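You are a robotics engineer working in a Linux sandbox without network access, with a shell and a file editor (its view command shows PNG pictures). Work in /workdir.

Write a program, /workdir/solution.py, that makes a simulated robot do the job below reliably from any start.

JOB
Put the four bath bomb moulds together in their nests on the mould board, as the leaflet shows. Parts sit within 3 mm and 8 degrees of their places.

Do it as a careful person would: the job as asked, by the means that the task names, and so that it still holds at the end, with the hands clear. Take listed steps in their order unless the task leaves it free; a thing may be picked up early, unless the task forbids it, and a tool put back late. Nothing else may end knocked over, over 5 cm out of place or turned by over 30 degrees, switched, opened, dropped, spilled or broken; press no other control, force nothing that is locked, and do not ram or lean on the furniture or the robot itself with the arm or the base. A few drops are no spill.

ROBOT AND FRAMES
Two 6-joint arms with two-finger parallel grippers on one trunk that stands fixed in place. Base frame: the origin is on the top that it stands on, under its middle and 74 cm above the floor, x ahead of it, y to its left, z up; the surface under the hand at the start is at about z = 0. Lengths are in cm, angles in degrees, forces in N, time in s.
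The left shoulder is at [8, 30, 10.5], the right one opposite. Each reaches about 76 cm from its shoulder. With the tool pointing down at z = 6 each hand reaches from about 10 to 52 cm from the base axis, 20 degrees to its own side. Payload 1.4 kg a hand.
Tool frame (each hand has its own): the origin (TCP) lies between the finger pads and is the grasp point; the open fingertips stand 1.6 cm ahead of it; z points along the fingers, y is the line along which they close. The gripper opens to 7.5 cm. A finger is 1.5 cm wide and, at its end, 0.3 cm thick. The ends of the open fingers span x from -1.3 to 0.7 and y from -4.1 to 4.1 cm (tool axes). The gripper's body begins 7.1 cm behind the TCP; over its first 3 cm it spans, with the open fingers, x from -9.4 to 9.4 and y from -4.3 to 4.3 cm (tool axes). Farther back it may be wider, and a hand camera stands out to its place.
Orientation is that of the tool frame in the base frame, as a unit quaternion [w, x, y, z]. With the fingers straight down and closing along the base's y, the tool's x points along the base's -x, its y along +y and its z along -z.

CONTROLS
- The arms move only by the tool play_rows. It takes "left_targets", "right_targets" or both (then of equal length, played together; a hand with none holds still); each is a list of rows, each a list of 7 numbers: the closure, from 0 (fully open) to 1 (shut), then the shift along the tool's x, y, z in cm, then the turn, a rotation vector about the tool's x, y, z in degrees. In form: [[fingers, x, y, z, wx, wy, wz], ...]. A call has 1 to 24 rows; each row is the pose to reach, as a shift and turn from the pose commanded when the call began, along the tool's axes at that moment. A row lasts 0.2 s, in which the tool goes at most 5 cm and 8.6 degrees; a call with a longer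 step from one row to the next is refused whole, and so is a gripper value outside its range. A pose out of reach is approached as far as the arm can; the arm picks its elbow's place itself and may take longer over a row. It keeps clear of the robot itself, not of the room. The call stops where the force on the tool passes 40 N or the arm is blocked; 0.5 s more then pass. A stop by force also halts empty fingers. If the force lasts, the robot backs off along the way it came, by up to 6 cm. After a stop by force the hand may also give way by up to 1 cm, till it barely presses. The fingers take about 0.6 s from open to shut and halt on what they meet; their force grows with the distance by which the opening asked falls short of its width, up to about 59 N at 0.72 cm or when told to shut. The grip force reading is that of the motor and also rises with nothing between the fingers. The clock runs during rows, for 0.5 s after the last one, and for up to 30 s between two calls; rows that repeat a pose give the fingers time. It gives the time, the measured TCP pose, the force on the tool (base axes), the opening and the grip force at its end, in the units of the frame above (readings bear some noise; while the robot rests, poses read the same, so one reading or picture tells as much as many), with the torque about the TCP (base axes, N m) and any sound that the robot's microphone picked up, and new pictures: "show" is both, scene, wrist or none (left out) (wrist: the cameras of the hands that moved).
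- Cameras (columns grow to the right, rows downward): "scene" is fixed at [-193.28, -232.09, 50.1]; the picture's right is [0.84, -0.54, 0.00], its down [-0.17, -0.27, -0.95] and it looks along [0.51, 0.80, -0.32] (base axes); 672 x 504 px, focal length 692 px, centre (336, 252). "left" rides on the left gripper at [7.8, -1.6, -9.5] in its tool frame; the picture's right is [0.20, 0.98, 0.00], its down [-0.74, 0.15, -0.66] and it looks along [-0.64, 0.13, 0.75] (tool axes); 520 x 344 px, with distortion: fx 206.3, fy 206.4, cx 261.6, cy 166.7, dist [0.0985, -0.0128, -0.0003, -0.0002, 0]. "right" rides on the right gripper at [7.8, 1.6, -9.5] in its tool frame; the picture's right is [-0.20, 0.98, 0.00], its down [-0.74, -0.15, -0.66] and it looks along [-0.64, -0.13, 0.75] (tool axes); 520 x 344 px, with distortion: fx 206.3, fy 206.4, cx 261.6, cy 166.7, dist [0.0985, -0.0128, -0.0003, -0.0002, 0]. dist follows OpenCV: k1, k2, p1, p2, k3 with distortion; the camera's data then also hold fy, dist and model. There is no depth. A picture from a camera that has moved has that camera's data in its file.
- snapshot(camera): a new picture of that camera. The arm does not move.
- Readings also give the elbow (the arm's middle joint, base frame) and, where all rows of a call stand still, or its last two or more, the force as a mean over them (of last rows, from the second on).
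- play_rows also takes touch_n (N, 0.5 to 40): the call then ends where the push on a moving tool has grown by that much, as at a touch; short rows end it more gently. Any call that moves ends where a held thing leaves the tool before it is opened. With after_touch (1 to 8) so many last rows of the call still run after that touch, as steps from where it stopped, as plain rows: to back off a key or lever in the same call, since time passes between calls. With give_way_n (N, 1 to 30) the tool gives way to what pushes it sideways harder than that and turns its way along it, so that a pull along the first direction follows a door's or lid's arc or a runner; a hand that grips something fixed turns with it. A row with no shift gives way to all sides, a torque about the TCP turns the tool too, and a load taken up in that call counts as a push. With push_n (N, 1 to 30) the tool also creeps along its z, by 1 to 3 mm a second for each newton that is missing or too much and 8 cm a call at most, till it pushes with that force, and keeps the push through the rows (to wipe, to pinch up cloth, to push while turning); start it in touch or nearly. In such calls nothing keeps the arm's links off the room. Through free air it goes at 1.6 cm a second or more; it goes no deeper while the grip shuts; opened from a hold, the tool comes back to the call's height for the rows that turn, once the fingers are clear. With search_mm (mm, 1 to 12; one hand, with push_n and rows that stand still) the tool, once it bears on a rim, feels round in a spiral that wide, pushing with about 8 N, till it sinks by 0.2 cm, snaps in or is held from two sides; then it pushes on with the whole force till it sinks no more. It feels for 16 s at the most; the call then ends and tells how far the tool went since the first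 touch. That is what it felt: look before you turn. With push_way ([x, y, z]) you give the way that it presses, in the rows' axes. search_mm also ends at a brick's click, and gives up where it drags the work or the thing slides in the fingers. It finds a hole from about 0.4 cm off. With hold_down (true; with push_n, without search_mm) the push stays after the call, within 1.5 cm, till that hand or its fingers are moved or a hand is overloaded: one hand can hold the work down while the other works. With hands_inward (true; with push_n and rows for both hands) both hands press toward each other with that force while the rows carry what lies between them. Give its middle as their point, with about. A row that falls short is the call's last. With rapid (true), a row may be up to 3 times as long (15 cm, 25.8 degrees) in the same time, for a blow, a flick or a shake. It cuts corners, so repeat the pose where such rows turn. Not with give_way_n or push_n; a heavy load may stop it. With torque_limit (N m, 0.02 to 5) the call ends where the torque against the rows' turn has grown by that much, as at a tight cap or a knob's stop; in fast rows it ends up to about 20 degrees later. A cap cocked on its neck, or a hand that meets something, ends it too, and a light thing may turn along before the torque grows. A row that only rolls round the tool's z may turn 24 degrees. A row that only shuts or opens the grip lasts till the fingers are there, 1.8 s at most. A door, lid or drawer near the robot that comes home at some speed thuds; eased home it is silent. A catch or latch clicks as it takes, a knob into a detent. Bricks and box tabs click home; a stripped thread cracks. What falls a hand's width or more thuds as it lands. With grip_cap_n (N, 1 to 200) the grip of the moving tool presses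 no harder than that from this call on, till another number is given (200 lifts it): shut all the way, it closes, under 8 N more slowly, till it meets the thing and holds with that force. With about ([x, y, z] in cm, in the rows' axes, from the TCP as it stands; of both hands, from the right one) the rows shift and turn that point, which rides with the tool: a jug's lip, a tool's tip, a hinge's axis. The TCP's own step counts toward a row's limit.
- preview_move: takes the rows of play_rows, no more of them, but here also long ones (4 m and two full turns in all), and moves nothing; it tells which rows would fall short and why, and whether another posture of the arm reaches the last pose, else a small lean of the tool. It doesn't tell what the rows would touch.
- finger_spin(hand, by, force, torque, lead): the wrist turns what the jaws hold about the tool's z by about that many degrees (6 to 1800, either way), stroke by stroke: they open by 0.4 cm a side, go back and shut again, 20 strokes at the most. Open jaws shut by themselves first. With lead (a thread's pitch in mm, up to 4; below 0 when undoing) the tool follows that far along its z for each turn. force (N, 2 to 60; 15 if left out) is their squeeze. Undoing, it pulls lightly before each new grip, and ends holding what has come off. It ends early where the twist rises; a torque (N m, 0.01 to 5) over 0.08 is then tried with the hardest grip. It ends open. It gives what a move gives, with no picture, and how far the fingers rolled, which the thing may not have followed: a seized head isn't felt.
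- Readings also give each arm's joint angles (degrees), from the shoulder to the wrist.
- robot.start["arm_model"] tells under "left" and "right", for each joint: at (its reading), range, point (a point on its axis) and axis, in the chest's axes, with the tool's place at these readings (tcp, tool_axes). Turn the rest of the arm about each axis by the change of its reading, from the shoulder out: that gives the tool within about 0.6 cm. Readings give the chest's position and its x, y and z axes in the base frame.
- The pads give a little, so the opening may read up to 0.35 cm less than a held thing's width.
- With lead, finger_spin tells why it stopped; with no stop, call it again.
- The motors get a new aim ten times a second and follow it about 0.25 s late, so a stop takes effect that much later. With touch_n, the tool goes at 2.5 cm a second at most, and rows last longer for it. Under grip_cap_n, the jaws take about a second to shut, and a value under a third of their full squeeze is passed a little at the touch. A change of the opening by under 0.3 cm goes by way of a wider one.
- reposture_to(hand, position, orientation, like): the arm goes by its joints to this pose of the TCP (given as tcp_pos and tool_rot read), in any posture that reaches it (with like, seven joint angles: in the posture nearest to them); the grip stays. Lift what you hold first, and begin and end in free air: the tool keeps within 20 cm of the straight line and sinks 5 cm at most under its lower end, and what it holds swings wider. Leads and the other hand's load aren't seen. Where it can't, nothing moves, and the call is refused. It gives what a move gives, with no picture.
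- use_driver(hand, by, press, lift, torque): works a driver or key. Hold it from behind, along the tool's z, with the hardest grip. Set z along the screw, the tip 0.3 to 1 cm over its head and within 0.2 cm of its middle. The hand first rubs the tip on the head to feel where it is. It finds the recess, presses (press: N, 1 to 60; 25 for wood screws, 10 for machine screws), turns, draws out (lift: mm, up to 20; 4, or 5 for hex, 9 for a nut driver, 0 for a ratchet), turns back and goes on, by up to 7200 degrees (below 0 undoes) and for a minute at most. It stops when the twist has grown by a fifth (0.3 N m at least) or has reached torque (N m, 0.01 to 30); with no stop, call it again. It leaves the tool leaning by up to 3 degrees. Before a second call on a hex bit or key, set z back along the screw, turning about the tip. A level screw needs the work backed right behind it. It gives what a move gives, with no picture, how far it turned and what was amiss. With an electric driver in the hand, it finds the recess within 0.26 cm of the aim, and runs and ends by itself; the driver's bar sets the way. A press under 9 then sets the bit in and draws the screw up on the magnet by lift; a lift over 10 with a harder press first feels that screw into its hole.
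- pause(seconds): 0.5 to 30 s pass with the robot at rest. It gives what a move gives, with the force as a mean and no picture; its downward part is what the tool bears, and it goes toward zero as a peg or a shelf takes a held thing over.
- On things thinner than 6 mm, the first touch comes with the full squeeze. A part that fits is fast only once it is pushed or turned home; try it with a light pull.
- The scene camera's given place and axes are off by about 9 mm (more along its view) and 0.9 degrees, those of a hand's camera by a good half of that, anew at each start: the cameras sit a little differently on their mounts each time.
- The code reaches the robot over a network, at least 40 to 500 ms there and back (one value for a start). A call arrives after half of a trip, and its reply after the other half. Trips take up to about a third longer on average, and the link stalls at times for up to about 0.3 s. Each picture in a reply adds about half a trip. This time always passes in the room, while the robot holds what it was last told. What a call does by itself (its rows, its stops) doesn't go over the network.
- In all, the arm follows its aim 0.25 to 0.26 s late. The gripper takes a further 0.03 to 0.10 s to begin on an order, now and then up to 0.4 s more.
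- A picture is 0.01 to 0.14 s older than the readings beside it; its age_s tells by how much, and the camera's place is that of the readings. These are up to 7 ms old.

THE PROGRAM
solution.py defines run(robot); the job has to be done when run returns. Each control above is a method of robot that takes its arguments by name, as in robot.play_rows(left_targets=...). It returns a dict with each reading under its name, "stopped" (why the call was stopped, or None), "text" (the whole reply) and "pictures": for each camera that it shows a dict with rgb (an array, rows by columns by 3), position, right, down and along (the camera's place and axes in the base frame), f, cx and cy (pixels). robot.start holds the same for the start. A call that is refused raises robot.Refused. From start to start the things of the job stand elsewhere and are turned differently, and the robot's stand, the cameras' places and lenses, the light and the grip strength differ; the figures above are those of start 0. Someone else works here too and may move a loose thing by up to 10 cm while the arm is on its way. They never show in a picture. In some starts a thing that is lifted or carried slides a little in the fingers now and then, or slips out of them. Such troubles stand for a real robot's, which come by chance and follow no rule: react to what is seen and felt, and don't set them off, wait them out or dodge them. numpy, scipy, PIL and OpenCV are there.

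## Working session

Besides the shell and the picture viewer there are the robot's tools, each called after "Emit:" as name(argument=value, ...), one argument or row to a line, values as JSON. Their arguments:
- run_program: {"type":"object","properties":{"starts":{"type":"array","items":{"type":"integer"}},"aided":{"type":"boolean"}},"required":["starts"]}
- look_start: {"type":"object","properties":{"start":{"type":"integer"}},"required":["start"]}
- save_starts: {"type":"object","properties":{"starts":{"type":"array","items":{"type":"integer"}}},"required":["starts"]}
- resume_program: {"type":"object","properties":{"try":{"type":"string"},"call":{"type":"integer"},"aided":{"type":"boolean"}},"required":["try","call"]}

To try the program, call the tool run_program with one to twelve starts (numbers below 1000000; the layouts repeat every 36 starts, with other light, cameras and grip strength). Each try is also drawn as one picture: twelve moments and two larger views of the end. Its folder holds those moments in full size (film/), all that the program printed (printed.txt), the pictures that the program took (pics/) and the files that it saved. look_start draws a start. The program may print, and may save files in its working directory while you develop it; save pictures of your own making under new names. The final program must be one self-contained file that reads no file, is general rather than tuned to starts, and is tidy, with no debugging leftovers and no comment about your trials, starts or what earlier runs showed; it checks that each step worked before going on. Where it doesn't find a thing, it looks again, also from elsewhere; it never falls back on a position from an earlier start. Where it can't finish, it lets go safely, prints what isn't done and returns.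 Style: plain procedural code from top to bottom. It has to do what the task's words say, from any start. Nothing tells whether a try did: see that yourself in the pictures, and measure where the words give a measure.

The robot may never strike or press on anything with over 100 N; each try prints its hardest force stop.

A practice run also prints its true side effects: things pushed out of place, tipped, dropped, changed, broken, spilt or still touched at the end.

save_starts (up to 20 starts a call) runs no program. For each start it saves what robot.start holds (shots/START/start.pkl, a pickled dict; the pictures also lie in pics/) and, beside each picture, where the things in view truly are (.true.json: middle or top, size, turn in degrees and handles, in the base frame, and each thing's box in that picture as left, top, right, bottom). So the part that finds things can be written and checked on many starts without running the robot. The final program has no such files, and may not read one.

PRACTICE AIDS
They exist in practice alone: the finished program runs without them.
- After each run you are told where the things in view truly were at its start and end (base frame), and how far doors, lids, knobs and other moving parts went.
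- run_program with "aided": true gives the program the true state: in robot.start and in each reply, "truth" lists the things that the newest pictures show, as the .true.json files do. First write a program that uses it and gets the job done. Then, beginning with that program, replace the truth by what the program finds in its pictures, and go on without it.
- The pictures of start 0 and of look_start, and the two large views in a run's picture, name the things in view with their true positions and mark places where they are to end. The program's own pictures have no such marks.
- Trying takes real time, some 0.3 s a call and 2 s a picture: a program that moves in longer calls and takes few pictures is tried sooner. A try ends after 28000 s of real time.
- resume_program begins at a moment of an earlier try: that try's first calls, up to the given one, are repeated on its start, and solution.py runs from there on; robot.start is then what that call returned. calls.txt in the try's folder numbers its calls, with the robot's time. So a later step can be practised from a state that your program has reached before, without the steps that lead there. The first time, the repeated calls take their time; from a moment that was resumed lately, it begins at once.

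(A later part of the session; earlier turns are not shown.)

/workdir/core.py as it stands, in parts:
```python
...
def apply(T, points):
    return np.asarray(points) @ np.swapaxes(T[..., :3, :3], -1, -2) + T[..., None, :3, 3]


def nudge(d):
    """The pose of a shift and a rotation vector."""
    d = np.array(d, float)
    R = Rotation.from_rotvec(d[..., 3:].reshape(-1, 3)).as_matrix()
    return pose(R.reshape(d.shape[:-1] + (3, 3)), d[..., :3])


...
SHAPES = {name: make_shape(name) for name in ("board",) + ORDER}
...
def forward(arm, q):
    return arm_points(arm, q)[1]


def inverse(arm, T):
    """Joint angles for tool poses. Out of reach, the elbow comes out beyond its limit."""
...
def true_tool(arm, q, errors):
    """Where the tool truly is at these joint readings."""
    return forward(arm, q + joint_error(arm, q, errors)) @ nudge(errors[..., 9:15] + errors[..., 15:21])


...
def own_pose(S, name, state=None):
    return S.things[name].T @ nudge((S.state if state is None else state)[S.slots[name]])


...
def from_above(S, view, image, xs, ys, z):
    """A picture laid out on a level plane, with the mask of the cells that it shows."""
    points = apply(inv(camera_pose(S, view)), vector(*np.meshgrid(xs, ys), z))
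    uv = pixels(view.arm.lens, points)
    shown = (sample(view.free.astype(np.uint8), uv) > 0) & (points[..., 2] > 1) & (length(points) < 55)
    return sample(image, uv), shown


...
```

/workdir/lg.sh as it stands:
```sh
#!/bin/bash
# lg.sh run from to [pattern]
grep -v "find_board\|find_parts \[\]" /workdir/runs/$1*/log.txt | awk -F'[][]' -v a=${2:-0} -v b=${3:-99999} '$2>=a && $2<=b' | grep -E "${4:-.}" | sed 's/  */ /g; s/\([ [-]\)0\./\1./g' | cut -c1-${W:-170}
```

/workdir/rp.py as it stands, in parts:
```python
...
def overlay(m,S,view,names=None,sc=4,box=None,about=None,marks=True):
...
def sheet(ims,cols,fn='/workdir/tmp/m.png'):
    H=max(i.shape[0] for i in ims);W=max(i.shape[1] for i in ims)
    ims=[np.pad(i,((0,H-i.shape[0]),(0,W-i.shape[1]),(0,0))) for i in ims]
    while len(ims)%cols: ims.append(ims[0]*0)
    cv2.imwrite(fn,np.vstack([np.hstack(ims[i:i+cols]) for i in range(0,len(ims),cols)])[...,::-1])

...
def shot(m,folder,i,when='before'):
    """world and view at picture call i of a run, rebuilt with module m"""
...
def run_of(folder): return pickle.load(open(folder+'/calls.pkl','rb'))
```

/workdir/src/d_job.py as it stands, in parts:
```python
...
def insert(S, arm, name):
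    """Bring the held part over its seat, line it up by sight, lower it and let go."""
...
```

```bash
cd /workdir && export OMP_NUM_THREADS=1; rm -f tmp/m.png; cat > tmp/g2.py <<'E'
import sys; sys.path.insert(0,'/workdir')
import numpy as np, core as m, rp, cv2
ims=[]
F='runs/021_start64'
for i in (55,61,121,126):
    S,v=rp.shot(m,F,i,'after')
    ims.append(rp.overlay(m,S,v,['star base'],sc=3,box=290,about='star base',marks=False))
top=np.hstack(ims)
D=rp.run_of(F); row=[]
for i in sorted(D['shots']):
    if i>50: break
    S,v=rp.shot(m,F,i,'after'); S.state=rp.shot(m,F,53,'after')[0].state
    xs,ys=np.arange(18,47,.1),np.arange(-36,-7,.1)
    im,sh=m.from_above(S,v,v.image,xs,ys,1.0)
    row.append((sh.mean(),i,np.clip(im*sh[...,None],0,255).astype(np.uint8)[:290,:290]))
row.sort(key=lambda r:-r[0]); print([(round(r[0],2),r[1]) for r in row])
rp.sheet(ims+[r[2] for r in row[:4]],4)
E
python3 tmp/g2.py
```

```text
[(np.float64(0.83), 43), (np.float64(0.68), 24), (np.float64(0.66), 26), (np.float64(0.61), 32), (np.float64(0.49), 38), (np.float64(0.48), 16), (np.float64(0.44), 22), (np.float64(0.35), 28), (np.float64(0.3), 14), (np.float64(0.28), 50), (np.float64(0.12), 47), (np.float64(0.1), 12), (np.float64(0.05), 20), (np.float64(0.04), 45), (np.float64(0.0), 34), (np.float64(0.0), 8), (np.float64(0.0), 10)]
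```

View /workdir/tmp/m.png

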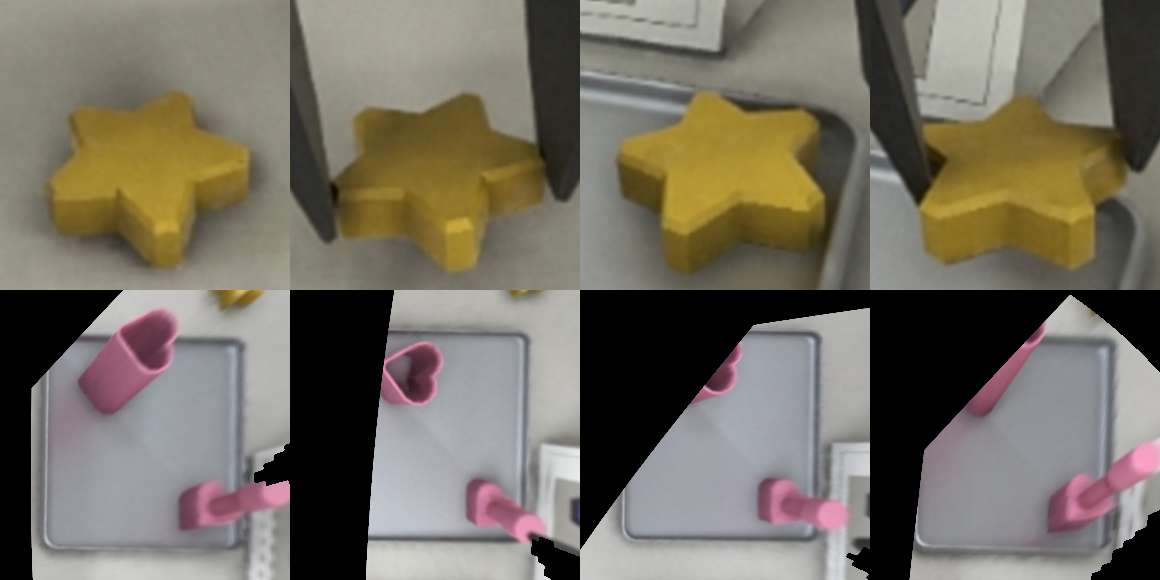

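```bash
cd /workdir && export OMP_NUM_THREADS=1; rm -f tmp/m.png; cat > tmp/g2.py <<'E'
import sys; sys.path.insert(0,'/workdir')
import numpy as np, core as m, rp, cv2
ims=[]
for F,i in (('runs/021_start64',61),('runs/021_start64',126),('runs/021_start64',132),('runs/021_start62',82)):
    S,v=rp.shot(m,F,i,'after')
    im=rp.overlay(m,S,v,['star base'],sc=6,box=520,about='star base',marks=False)[130:480]
    ims.append(np.clip(im.astype(float)*1.6,0,255).astype(np.uint8))
rp.sheet(ims,2)
E
python3 tmp/g2.py
```

```text
(no output)
```

View /workdir/tmp/m.png

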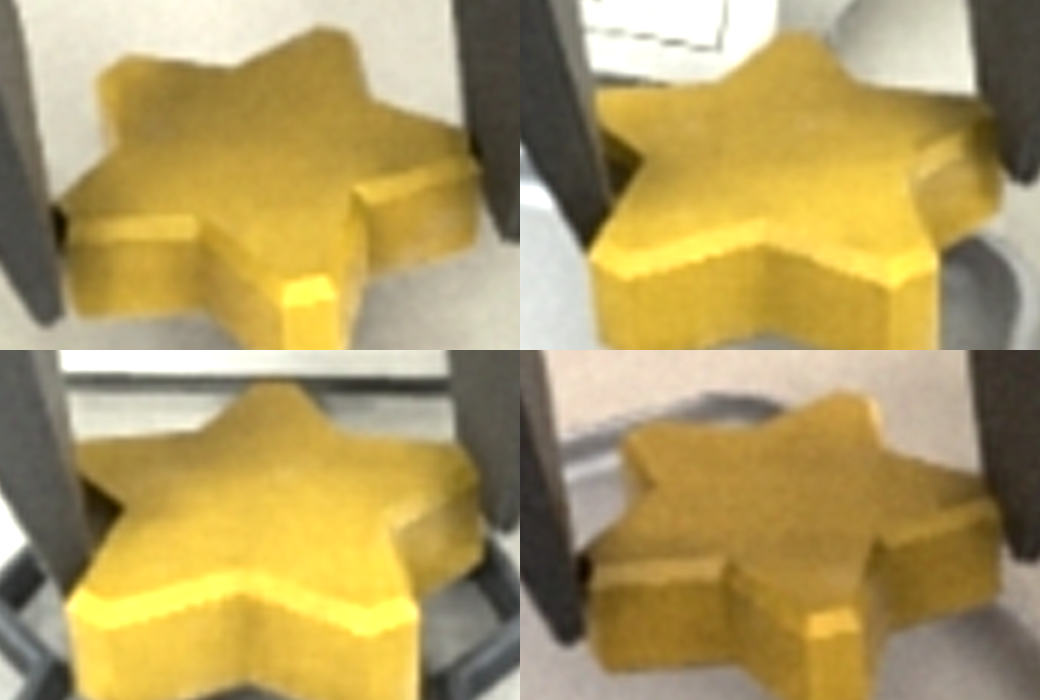

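```bash
cd /workdir && export OMP_NUM_THREADS=1; cat > tmp/g1.py <<'E'
import sys; sys.path.insert(0,'/workdir')
import numpy as np, core as m, rp
np.set_printoptions(precision=1,suppress=True,linewidth=200)
F='runs/021_start56'
D=rp.run_of(F)
S,v=rp.shot(m,F,174,'after'); arm=S.arms['right']
for i in (175,176):
    n,k,r=D['calls'][i-1]
    if n!='play_rows': continue
    rows=np.array(k['right_targets']); A=m.forward(arm,r['aim']['right'])
    P=A@m.nudge(np.c_[rows[:,1:4],m.rad(rows[:,4:])])
    q=m.inverse(arm,P)-arm.sag; T=m.true_tool(arm,q,S.state[arm.slot])
    L=m.apply(T@m.own_pose(S,'heart sleeve'),m.SHAPES['heart sleeve'].points)
    print(i,np.c_[L.mean(1)[:,:2],L[...,2].min(1)][6:].T, r['right_tcp_pos'])
F='runs/021_start64'
D=rp.run_of(F)
for i in range(158,172):
    n,k,r=D['calls'][i-1]; print(i,n[:4],r.get('left_tcp_pos'),r.get('left_contact_force'),r.get('left_grip_width'))
E
python3 tmp/g1.py; W=200 ./lg.sh 021_start64 158 170;  rm -f tmp/m.png; cat > tmp/g2.py <<'E'
import sys; sys.path.insert(0,'/workdir')
import numpy as np, core as m, rp, cv2
ims=[]
F='runs/021_start64'
D=rp.run_of(F)
for i in [i for i in D['shots'] if 157<i<171]:
    S,v=rp.shot(m,F,i,'after')
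    ims.append(rp.overlay(m,S,v,['heart base'],sc=3,box=380,about='heart base'))
rp.sheet(ims,3)
E
python3 tmp/g2.py
```

```text
175 [[ 17.9  19.7  21.4  23.   24.5  25.8  26.8  27.7  28.3  28.8  29.   29.2  29.2  29.3  29.3]
 [-49.1 -48.  -46.7 -45.1 -43.4 -41.5 -39.6 -37.7 -35.8 -34.1 -32.6 -31.3 -30.4 -29.8 -29.6]
 [  7.2   7.1   7.    6.9   6.9   6.8   6.7   6.7   6.6   6.6   6.6   6.5   6.5   6.5   6.5]] [29.13, -29.64, 10.16]
176 [[ 27.8  27.   26.   24.7  23.2  24.1  25.9  27.5  28.9  30.1  31.   31.8  32.3  32.7  32.8]
 [-21.4 -19.4 -17.4 -15.5 -13.7 -11.3  -8.6  -6.   -3.4  -1.1   1.    2.7   4.    4.8   5.1]
 [  6.4   6.4   6.5   6.5   6.5   6.6   6.7   6.8   6.8   6.9   7.    7.    7.1   7.1   7.1]] [27.57, -6.68, 10.44]
158 play [18.43, 34.9, 6.29] [0.7, 1.6, 0.1] 6.26
159 play [18.42, 34.9, 6.29] [0.5, 0.1, 0.1] 6.26
160 prev None None None
161 play [17.65, 34.94, 3.92] [0.1, -0.6, -0.4] 6.26
162 play [17.65, 34.94, 3.92] [-0.3, 0.6, -0.4] 6.26
163 prev None None None
164 play [17.59, 34.56, 2.51] [-1.0, -0.1, 0.1] 6.26
165 play [17.67, 34.68, 2.49] [-0.7, -1.1, -0.7] 6.26
166 play [17.75, 34.74, 2.59] [0.4, 0.8, -0.6] 4.1
167 play [17.75, 34.75, 2.58] [-0.9, -0.7, 0.0] 4.1
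168 prev None None None
169 play [17.87, 34.8, 4.72] [-0.2, -0.1, -0.1] 4.1
170 play [17.88, 34.8, 4.72] [0.5, -0.1, 0.2] 4.1
171 play [26.15, 31.12, 15.37] [0.1, 0.0, 1.0] 0.0
[158] PLAN heart base left cost 4.65 slack 0 polar [ 21.74 11.17 2.58 -93.53 20.77 -8.57] theta 22 direct True
[159] find_parts [('heab', array([15.66, 34.48, .08]), 'err [-1.74 .58 .08 2.6 ]')] s2 heab 80/83 | s20 heab 80/85
[159] find_parts ['rouc'] 
[162] obs err [-1.67 .68 .01 2.64] s1 heab 80/91
[166] MOVED heart mould base [17.4, 33.9, .7] -151.0 -> [17.5, 32.7, .8] -125.0 1
[170] load heart base w 4.10 s5 heab 58/39 | s5 heab 46/39 | s5 heab 59/27
```

View /workdir/tmp/m.png

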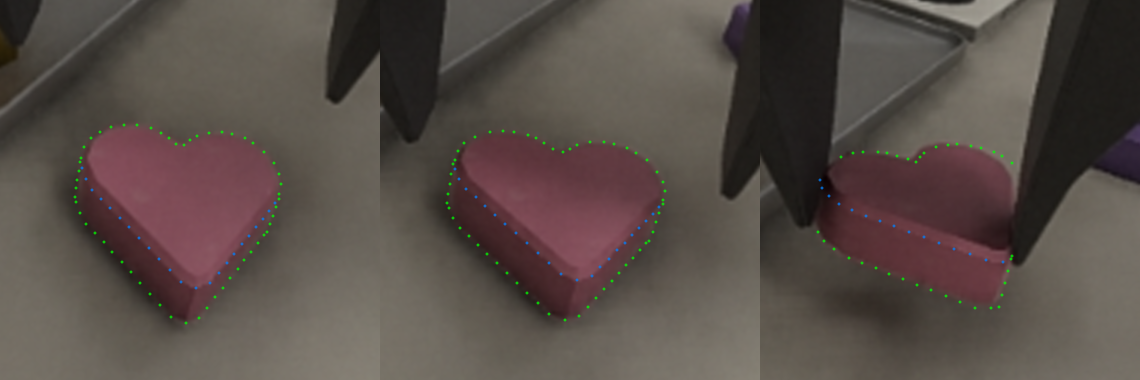

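```bash
cd /workdir; cat mk.sh; wc -l src/*.py; cat src/a_base.py
```

```text
#!/bin/bash
cd /workdir
cat src/a_base.py src/b_see.py src/c_move.py src/d_job.py > core.py
cat core.py src/z_dev.py > solution.py
python3 -c "import solution"
   389 src/a_base.py
   664 src/b_see.py
   472 src/c_move.py
   567 src/d_job.py
   170 src/z_dev.py
  2262 total
"""Put the four bath bomb moulds together in their nests on the mould board.

The hand cameras find the board, the leaflet and the parts. One Kalman filter, fed by
fitting the known shapes to the picture edges, holds where they are and how each arm's
readings are off. Each part is lined up with its place by sight, lowered and checked.
Lengths are in cm, angles in radians, poses are 4 x 4 matrices.
"""
import re
from contextlib import suppress
from itertools import product
from types import SimpleNamespace as Record

import cv2
import numpy as np
from numpy import radians as rad
from scipy.spatial import ConvexHull
from scipy.spatial.transform import Rotation

HANDS = ("left", "right")
ORDER = ("star base", "heart base", "star sleeve", "heart sleeve", "hexagon cup", "round cup",
         "hexagon plunger", "round plunger", "star plunger", "heart plunger")

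# The moulds, as seen from above with the board upright as in the leaflet.
HEART_HALF = np.array([(0.177, -2.159), (2.181, 0.138), (2.396, 0.754), (2.297, 1.414),
                       (1.873, 1.923), (1.241, 2.159), (0.569, 2.026)])
NEST = {"heart": (-4.31, 4.225), "star": (4.31, 4.3), "round": (-4.31, -4.035), "hexagon": (4.32, -4.015)}
SYMMETRY = {"heart": 1, "star": 5, "round": 12, "hexagon": 6}
HUE = {"heart": (-24, 15), "star": (46, 20), "round": (184, 22), "hexagon": (-98, 22)}
HEIGHT = {"base": 1.4, "sleeve": 4.4, "cup": 4.4, "plunger": 5.4}
BOARD_TOP, RIM_TOP, TRAY_FLOOR = 1.2, 1.7, 0.4

# The coloured drawings on the leaflet: to the left of its middle, and up along its face.
LEAFLET_TILT = rad(30)
DRAWINGS = {
    "heart": [(1.5, 26.9), (-8.8, 26.9), (6.1, 22.9), (-4.2, 22.8), (16.4, 9.3), (4.1, 11.1), (-10.3, 9.9)],
    "star": [(5.7, 26.9), (-4.8, 26.9), (2.9, 22.0), (-7.5, 21.8), (13.1, 8.5), (-0.9, 9.8), (-15.4, 9.8)],
    "round": [(-19.2, 26.9), (-13.2, 21.0), (17.6, 6.6), (5.9, 7.6), (-10.3, 4.8)],
    "hexagon": [(-15.1, 26.9), (-16.6, 20.2), (14.3, 5.8), (1.0, 6.4), (-15.4, 4.8)]}

# The arm and the gripper. A finger's y is counted outward from its pad.
UPPER_ARM, FOREARM, FOREARM_BEND, WRIST = 26.4, np.hypot(24.5, 6.0), np.arctan2(6.0, 24.5), 7.41
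TOOL_OFFSET = np.array([4.4, 0.0, 16.63])
DOWN = np.diag([-1.0, 1.0, -1.0])
JOINT_LOW, JOINT_HIGH = rad([-135, -80, 20, -88, -88, -118]), rad([135, 118, 172, 88, 88, 118])
FRICTION = rad([0.12, 0.33, 0.27, 0.2, 0.25, 0.22])
FULL_OPENING, GRIP_FORCE = 7.5, 45
LEANS = (-35, -28, -20, -10, 0, 7, 14, 21, 28, 35, 42)
SIDE_LEANS = (-150, -138, -110, -90, -77, -69, -62, -55, -45, 45, 55, 65, 73, 80, 90, 110, 140, 152)
RELEASE_TILTS = ((0, 0), (12, 0.7), (21, 1.4), (30, 2.5), (90, 10), (107, 11))
FINGER_EDGES = (([(0.666, 0.416, 0.935), (0.62, 0.787, -1.065), (0.68, 2.162, -4.565)], 1),
                ([(-1.036, 0.031, 0.935), (-2.833, 0.119, -1.065), (-4.924, 0.269, -3.365)], -1))
FINGER_HULL = np.array([(0.8, -0.03, 1.8), (-0.6, -0.03, 1.8), (0.8, 0.45, 1.8), (-0.6, 0.45, 1.8),
                        (0.8, -0.03, -7), (0.8, 3.0, -5.5), (-5.3, -0.03, -3.3), (-9.6, -0.03, -6),
                        (-9.6, 3.0, -6)])
FINGER_POINTS = np.array([(0.66, 0.3, 1.6), (-0.45, 0.3, 1.6), (0.65, 0.6, 0), (-1.8, 0.4, 0.1),
                          (0.65, 1.2, -2), (-3.3, 0.6, -1.6), (0.68, 2.2, -4.5), (-4.9, 1.0, -3.4),
                          (-7.2, 1.8, -4.6), (0.68, 2.3, -6), (-4.4, 2.3, -5.4), (-9.4, 2.3, -5.6),
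                          (-9.4, 0, -5.6), (-1.9, 2.3, -5.2), (-6.9, 2.3, -5.5), (-1.6, 1.5, -3)])
BODY_BALLS = np.array([(-7.4, 2.3, -8, 2.1), (-7.4, -2.3, -8, 2.1), (-1.3, 2.3, -8, 2.1),
                       (-1.3, -2.3, -8, 2.1), (-4.4, 0, -12, 3.2), (3, 0, -11, 1.5)])

# What the filter holds for an arm: joint offsets, sag, tool offset and a passing wobble.
WOBBLE = np.r_[[0.1] * 3, rad([0.3] * 3)]
ARM_SPREAD = np.r_[rad([2.5] * 6), rad([0.8] * 3), [0.2] * 3, rad([0.4] * 3), WOBBLE]


class Trouble(Exception):
    """A step did not work out."""


class Lost(Trouble):
    """A thing is no longer where it was."""


class Missing(Trouble):
    """A search for a thing came to nothing."""


class NoWay(Trouble):
    """There is no clear path to a pose."""


# ---------------------------------------------------------------- poses

def turn(axis, angle):
    """Rotation matrices about a coordinate axis."""
    R = np.zeros(np.shape(angle) + (3, 3))
    i, j = (axis + 1) % 3, (axis + 2) % 3
    R[..., axis, axis] = 1
    R[..., i, i] = R[..., j, j] = np.cos(angle)
    R[..., j, i], R[..., i, j] = np.sin(angle), -np.sin(angle)
    return R


def vector(*parts):
    return np.stack(np.broadcast_arrays(*parts), -1)


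def pose(R=np.eye(3), t=(0, 0, 0)):
    T = np.zeros(np.broadcast_shapes(np.shape(R)[:-2], np.shape(t)[:-1]) + (4, 4))
    T[..., :3, :3], T[..., :3, 3], T[..., 3, 3] = R, t, 1
    return T


def flat(x, y, z, yaw=0.0):
    return pose(turn(2, yaw), vector(x, y, z))


def inv(T):
    return np.linalg.inv(T)


def apply(T, points):
    return np.asarray(points) @ np.swapaxes(T[..., :3, :3], -1, -2) + T[..., None, :3, 3]


def nudge(d):
    """The pose of a shift and a rotation vector."""
    d = np.array(d, float)
    R = Rotation.from_rotvec(d[..., 3:].reshape(-1, 3)).as_matrix()
    return pose(R.reshape(d.shape[:-1] + (3, 3)), d[..., :3])


def twist(T):
    """The shift and the rotation vector of a pose."""
    turned = Rotation.from_matrix(T[..., :3, :3].reshape(-1, 3, 3)).as_rotvec()
    return np.concatenate([T[..., :3, 3], turned.reshape(T.shape[:-2] + (3,))], -1)


def adjoint(T):
    """Maps a small nudge before T to the same nudge after T."""
    back = inv(T)
    R = back[:3, :3]
    return np.block([[R, np.cross(back[:3, 3], R.T).T], [np.zeros((3, 3)), R]])


def wrap(angle, period=2 * np.pi):
    return (angle + period / 2) % period - period / 2


def yaw_of(T):
    return np.arctan2(T[..., 1, 0], T[..., 0, 0])


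def tilt_of(T):
    return np.arccos(np.clip(T[..., 2, 2], -1, 1))


def length(v):
    return np.linalg.norm(v, axis=-1)


# ---------------------------------------------------------------- shapes

def normals(outline):
    side = np.roll(outline, -1, 0) - outline
    return side[:, ::-1] * [1, -1] / length(side)[:, None]


def grow(outline, by):
    n = normals(outline)
    m = np.roll(n, 1, 0)
    return outline + by * (n + m) / (1 + (n * m).sum(1))[:, None]


def polygon(radius, corners):
    a = np.arange(corners) * 2 * np.pi / corners
    return radius * vector(np.cos(a), np.sin(a))


def outline_of(family):
    if family == "heart":
        return np.vstack([HEART_HALF, [(0, 1.486)], HEART_HALF[::-1] * [-1, 1]])
    if family == "star":
        ray = np.array([(2.395, -0.256), (2.395, 0.256), (1.21, 0.879)])
        return np.vstack([ray @ turn(2, rad(90 + 72 * k))[:2, :2].T for k in range(5)])
    return polygon(2.349, 24) if family == "round" else polygon(2.499, 6)


def prisms_of(name):
    """A thing as prisms: outer outline, inner outline or None, bottom, top, and the bevels there."""
    if name == "board":
        return [(grow(outline_of(f), 0.8) + at, grow(outline_of(f), 0.46) + at, BOARD_TOP, RIM_TOP, 0, 0.09)
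                for f, at in NEST.items()]
    family, kind = name.split()
    outline = outline_of(family)
    if kind == "base":
        return [(grow(outline, 0.03), None, 0, HEIGHT[kind], 0.16, 0.16)]
    if kind == "plunger":
        at = (0, 0.13 if family == "heart" else 0)
        return [(grow(outline, 0.03), None, 0, 1.8, 0.05, 0.12), (polygon(0.9, 16) + at, None, 1.8, 3.93, 0, 0),
                (polygon(1.26, 16) + at, None, 3.93, HEIGHT[kind], 0.1, 0.1)]
    outer, inner, floor = grow(outline, 0.4), grow(outline, 0.1), HEIGHT["base"]
    if kind == "sleeve":
        return [(outer, inner, 0, HEIGHT[kind], 0.03, 0.06)]
    return [(outer, None, 0, floor, 0.03, None), (outer, inner, floor, HEIGHT[kind], None, 0.06)]


def walls_of(prisms, fat=0.0):
    walls = []
    for k, (outer, inner, low, high, *_) in enumerate(prisms):
        for ring in [grow(outer, fat)] + ([] if inner is None else [grow(inner, -fat)]):
            walls += [(*a, *b, low, high + fat, k) for a, b in zip(ring, np.roll(ring, -1, 0))]
    return np.array(walls)


def make_shape(name):
    """Points along a thing's edges, each with its direction, its two faces' normals and its bevel."""
    prisms, rows = prisms_of(name), []
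    for outer, inner, low, high, low_bevel, high_bevel in prisms:
        for ring in [outer] + ([] if inner is None else [inner[::-1]]):
            faces = np.c_[normals(ring), np.zeros(len(ring))]
            for i, (a, b) in enumerate(zip(ring, np.roll(ring, -1, 0))):
                edges = [((*a, low), (*b, low), (0, 0, -1), low_bevel),
                         ((*a, high), (*b, high), (0, 0, 1), high_bevel)]
                if ring is outer and np.cross(faces[i - 1], faces[i])[2] > 0:
                    edges.append(((*a, low), (*a, high), faces[i - 1], 0))
                for start, end, other, bevel in (edge for edge in edges if edge[3] is not None):
                    way = np.subtract(end, start)
                    count = max(1, round(length(way) / 0.3))
                    rows += [(start + way * (k + 0.5) / count, way / length(way), faces[i], other,
                              (bevel, inner is not None, ring is not outer)) for k in range(count)]
    points, ways, face, other, notes = np.array(rows, float).transpose(1, 0, 2)
    return Record(prisms=prisms, points=points, ways=ways, face=face, other=other, bevel=notes[:, :1],
                  thin=notes[:, 1] > 0, hollow=notes[:, 2] > 0,
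                  walls=walls_of(prisms), fat_walls=walls_of(prisms, 0.12))


SHAPES = {name: make_shape(name) for name in ("board",) + ORDER}


def family_of(name):
    return name.split()[0]


def kind_of(name):
    return name.split()[-1]


def kin_of(name):
    return [other for other in ORDER if family_of(other) == family_of(name)]


def period_of(name):
    return 2 * np.pi / SYMMETRY.get(family_of(name), 1)


def middle_of(name):
    return flat(0, 0, HEIGHT[kind_of(name)] / 2)


def flips_of(name):
    """Bases and sleeves are the same either way up."""
    over = middle_of(name) @ pose(turn(1, np.pi)) @ inv(middle_of(name))
    return [np.eye(4)] + [over] * (kind_of(name) in ("base", "sleeve"))


def holder_of(name):
    """The part that another one goes over or into, if any."""
    family, kind = name.split()
    tube = family + (" sleeve" if family + " sleeve" in ORDER else " cup")
    return {"sleeve": family + " base", "plunger": tube}.get(kind)


def seat_of(name):
    """A part's place in the board's frame, and how high above it the part begins to engage."""
    rest, entry = 0, HEIGHT["base"] if kind_of(name) == "sleeve" else RIM_TOP - BOARD_TOP
    if kind_of(name) == "plunger":
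        rest, entry = HEIGHT["base"], HEIGHT["sleeve"] - HEIGHT["base"]
    return flat(*NEST[family_of(name)], BOARD_TOP + rest), entry


def hidden_by_walls(walls, eye, points):
    """Which points have a solid made of these walls between them and the eye."""
    d = eye - points
    side = walls[:, 2:4] - walls[:, :2]
    ax, ay = walls[:, 0] - points[:, :1], walls[:, 1] - points[:, 1:2]
    den = d[:, :1] * side[:, 1] - d[:, 1:2] * side[:, 0] + 1e-12
    t, s = (ax * side[:, 1] - ay * side[:, 0]) / den, (ax * d[:, 1:2] - ay * d[:, :1]) / den
    z, meets, near = points[:, 2:] + t * d[:, 2:], (s >= 0) & (s < 1), 0.03 / length(d)
    hidden = (meets & (t > near[:, None]) & (t < 1) & (z > walls[:, 4]) & (z < walls[:, 5])).any(1)
    for k in np.unique(walls[:, 6]):
        own = walls[:, 6] == k
        for level in walls[own][0, 4:6]:
            cap = (level - points[:, 2]) / (d[:, 2] + 1e-12)
            inside = (meets[:, own] & (t[:, own] > cap[:, None])).sum(1) % 2 == 1
            hidden |= (cap > near) & (cap < 1) & inside
    return hidden


def hidden_by_hull(corners, eye, points):
    """Which points have the convex hull of these corners between them and the eye."""
    planes = ConvexHull(corners).equations
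    start = planes[:, :3] @ eye + planes[:, 3]
    rate = (points - eye) @ planes[:, :3].T + 1e-12
    t = -start / rate
    return np.where(rate < 0, t, 0).max(1) < np.where(rate > 0, t, 1).min(1)


def box_corners(low, high):
    return np.array(list(product(*zip(low, high))), float)


def on_fingers(points, opening):
    """Points given for one finger, on both fingers in the tool frame."""
    one = points + vector(0, np.divide(opening, 2), 0)[..., None, :]
    return np.concatenate([one, one * (1, -1, 1)], -2)


def hidden_by_gripper(opening, eye, points):
    hulls = np.split(on_fingers(FINGER_HULL, opening), 2) + [box_corners((-10, -5, -20), (1, 5, -5.6))]
    return np.any([hidden_by_hull(hull, eye, points) for hull in hulls], 0)


def leaflet_boxes():
    """The leaflet's prop, its card and the press beside it, as convex corner sets in the leaflet's frame."""
    prop = [(x, y, z) for y in (-17, 17) for x, z in ((0, 0), (15.3, 26.5), (19.6, 26.5), (19.6, 0))]
    card = [(x + back, y, z) for y in (-21, 21) for x, z in ((0, 0), (15.3, 26.5)) for back in (0, 1.8)]
    return [np.array(prop), np.array(card), box_corners((-8.4, 43, 0), (13, 150, 8)),
            box_corners((-2, 41.5, 0), (10, 150, 29))]


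# ---------------------------------------------------------------- the arms

def hand_pose(position, yaw, lean):
    """Fingers down and closing level, leaning forward, with the camera looking along yaw."""
    return pose(turn(2, yaw) @ turn(1, -np.asarray(lean)) @ DOWN, position)


def arm_points(arm, q):
    """Shoulder, elbow, wrist joint and roll centre, and the tool's pose, for joint angles."""
    swing, shoulder, elbow, wrist, side, roll = np.moveaxis(q, -1, 0)

    def along(pitch):
        return vector(np.sin(pitch) * np.cos(swing), np.sin(pitch) * np.sin(swing), np.cos(pitch))

    points = [arm.base + 2 * along(np.pi / 2)]
    for link, pitch in ((UPPER_ARM, shoulder), (FOREARM, shoulder + elbow - FOREARM_BEND),
                        (WRIST, shoulder + elbow + wrist)):
        points.append(points[-1] + link * along(pitch))
    R = turn(2, swing) @ turn(1, pitch - np.pi) @ turn(0, side) @ turn(2, roll) @ DOWN
    return points, pose(R, points[-1] + R @ TOOL_OFFSET)


def forward(arm, q):
    return arm_points(arm, q)[1]


def inverse(arm, T):
    """Joint angles for tool poses. Out of reach, the elbow comes out beyond its limit."""
    R = T[..., :3, :3]
    centre = T[..., :3, 3] - R @ TOOL_OFFSET - arm.base
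    swing = np.arctan2(centre[..., 1], centre[..., 0])
    M = turn(2, -swing) @ R @ DOWN
    pitch = np.arctan2(M[..., 0, 2], M[..., 2, 2]) + np.pi
    out = length(centre[..., :2]) - 2 - WRIST * np.sin(pitch)
    up = centre[..., 2] - WRIST * np.cos(pitch)
    bend = np.arccos(np.clip((out ** 2 + up ** 2 - UPPER_ARM ** 2 - FOREARM ** 2)
                             / (2 * UPPER_ARM * FOREARM), -1, 1))
    shoulder = np.arctan2(out, up) - np.arctan2(FOREARM * np.sin(bend), UPPER_ARM + FOREARM * np.cos(bend))
    elbow = bend + FOREARM_BEND
    return vector(swing, shoulder, elbow, pitch - shoulder - elbow,
                  -np.arcsin(np.clip(M[..., 1, 2], -1, 1)), np.arctan2(M[..., 1, 0], M[..., 1, 1]))


def joint_error(arm, q, errors):
    """How far the joints stand from their readings: fixed offsets, and sag under the hand's weight."""
    points, T = arm_points(arm, q)
    weight = apply(T, [(-4, 0, -15)])[..., 0, :]
    outward = vector(np.cos(q[..., 0]), np.sin(q[..., 0]), 0)
    levers = vector(*[((weight - p) * outward).sum(-1) / 30 for p in points[:3]])
    sag = errors[..., 6:9] * levers
    return errors[..., :6] + vector(0, sag[..., 0], sag[..., 1], sag[..., 2], 0, 0)


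def true_tool(arm, q, errors):
    """Where the tool truly is at these joint readings."""
    return forward(arm, q + joint_error(arm, q, errors)) @ nudge(errors[..., 9:15] + errors[..., 15:21])


def joints_for(S, arm, T):
    """The joint readings at which the tool truly is at T."""
    errors = S.state[arm.slot]
    q = inverse(arm, T @ inv(nudge(errors[9:15] + errors[15:21])))
    return q - joint_error(arm, q - errors[:6], errors)


def tool_now(S, arm):
    return true_tool(arm, arm.q, S.state[arm.slot])
```

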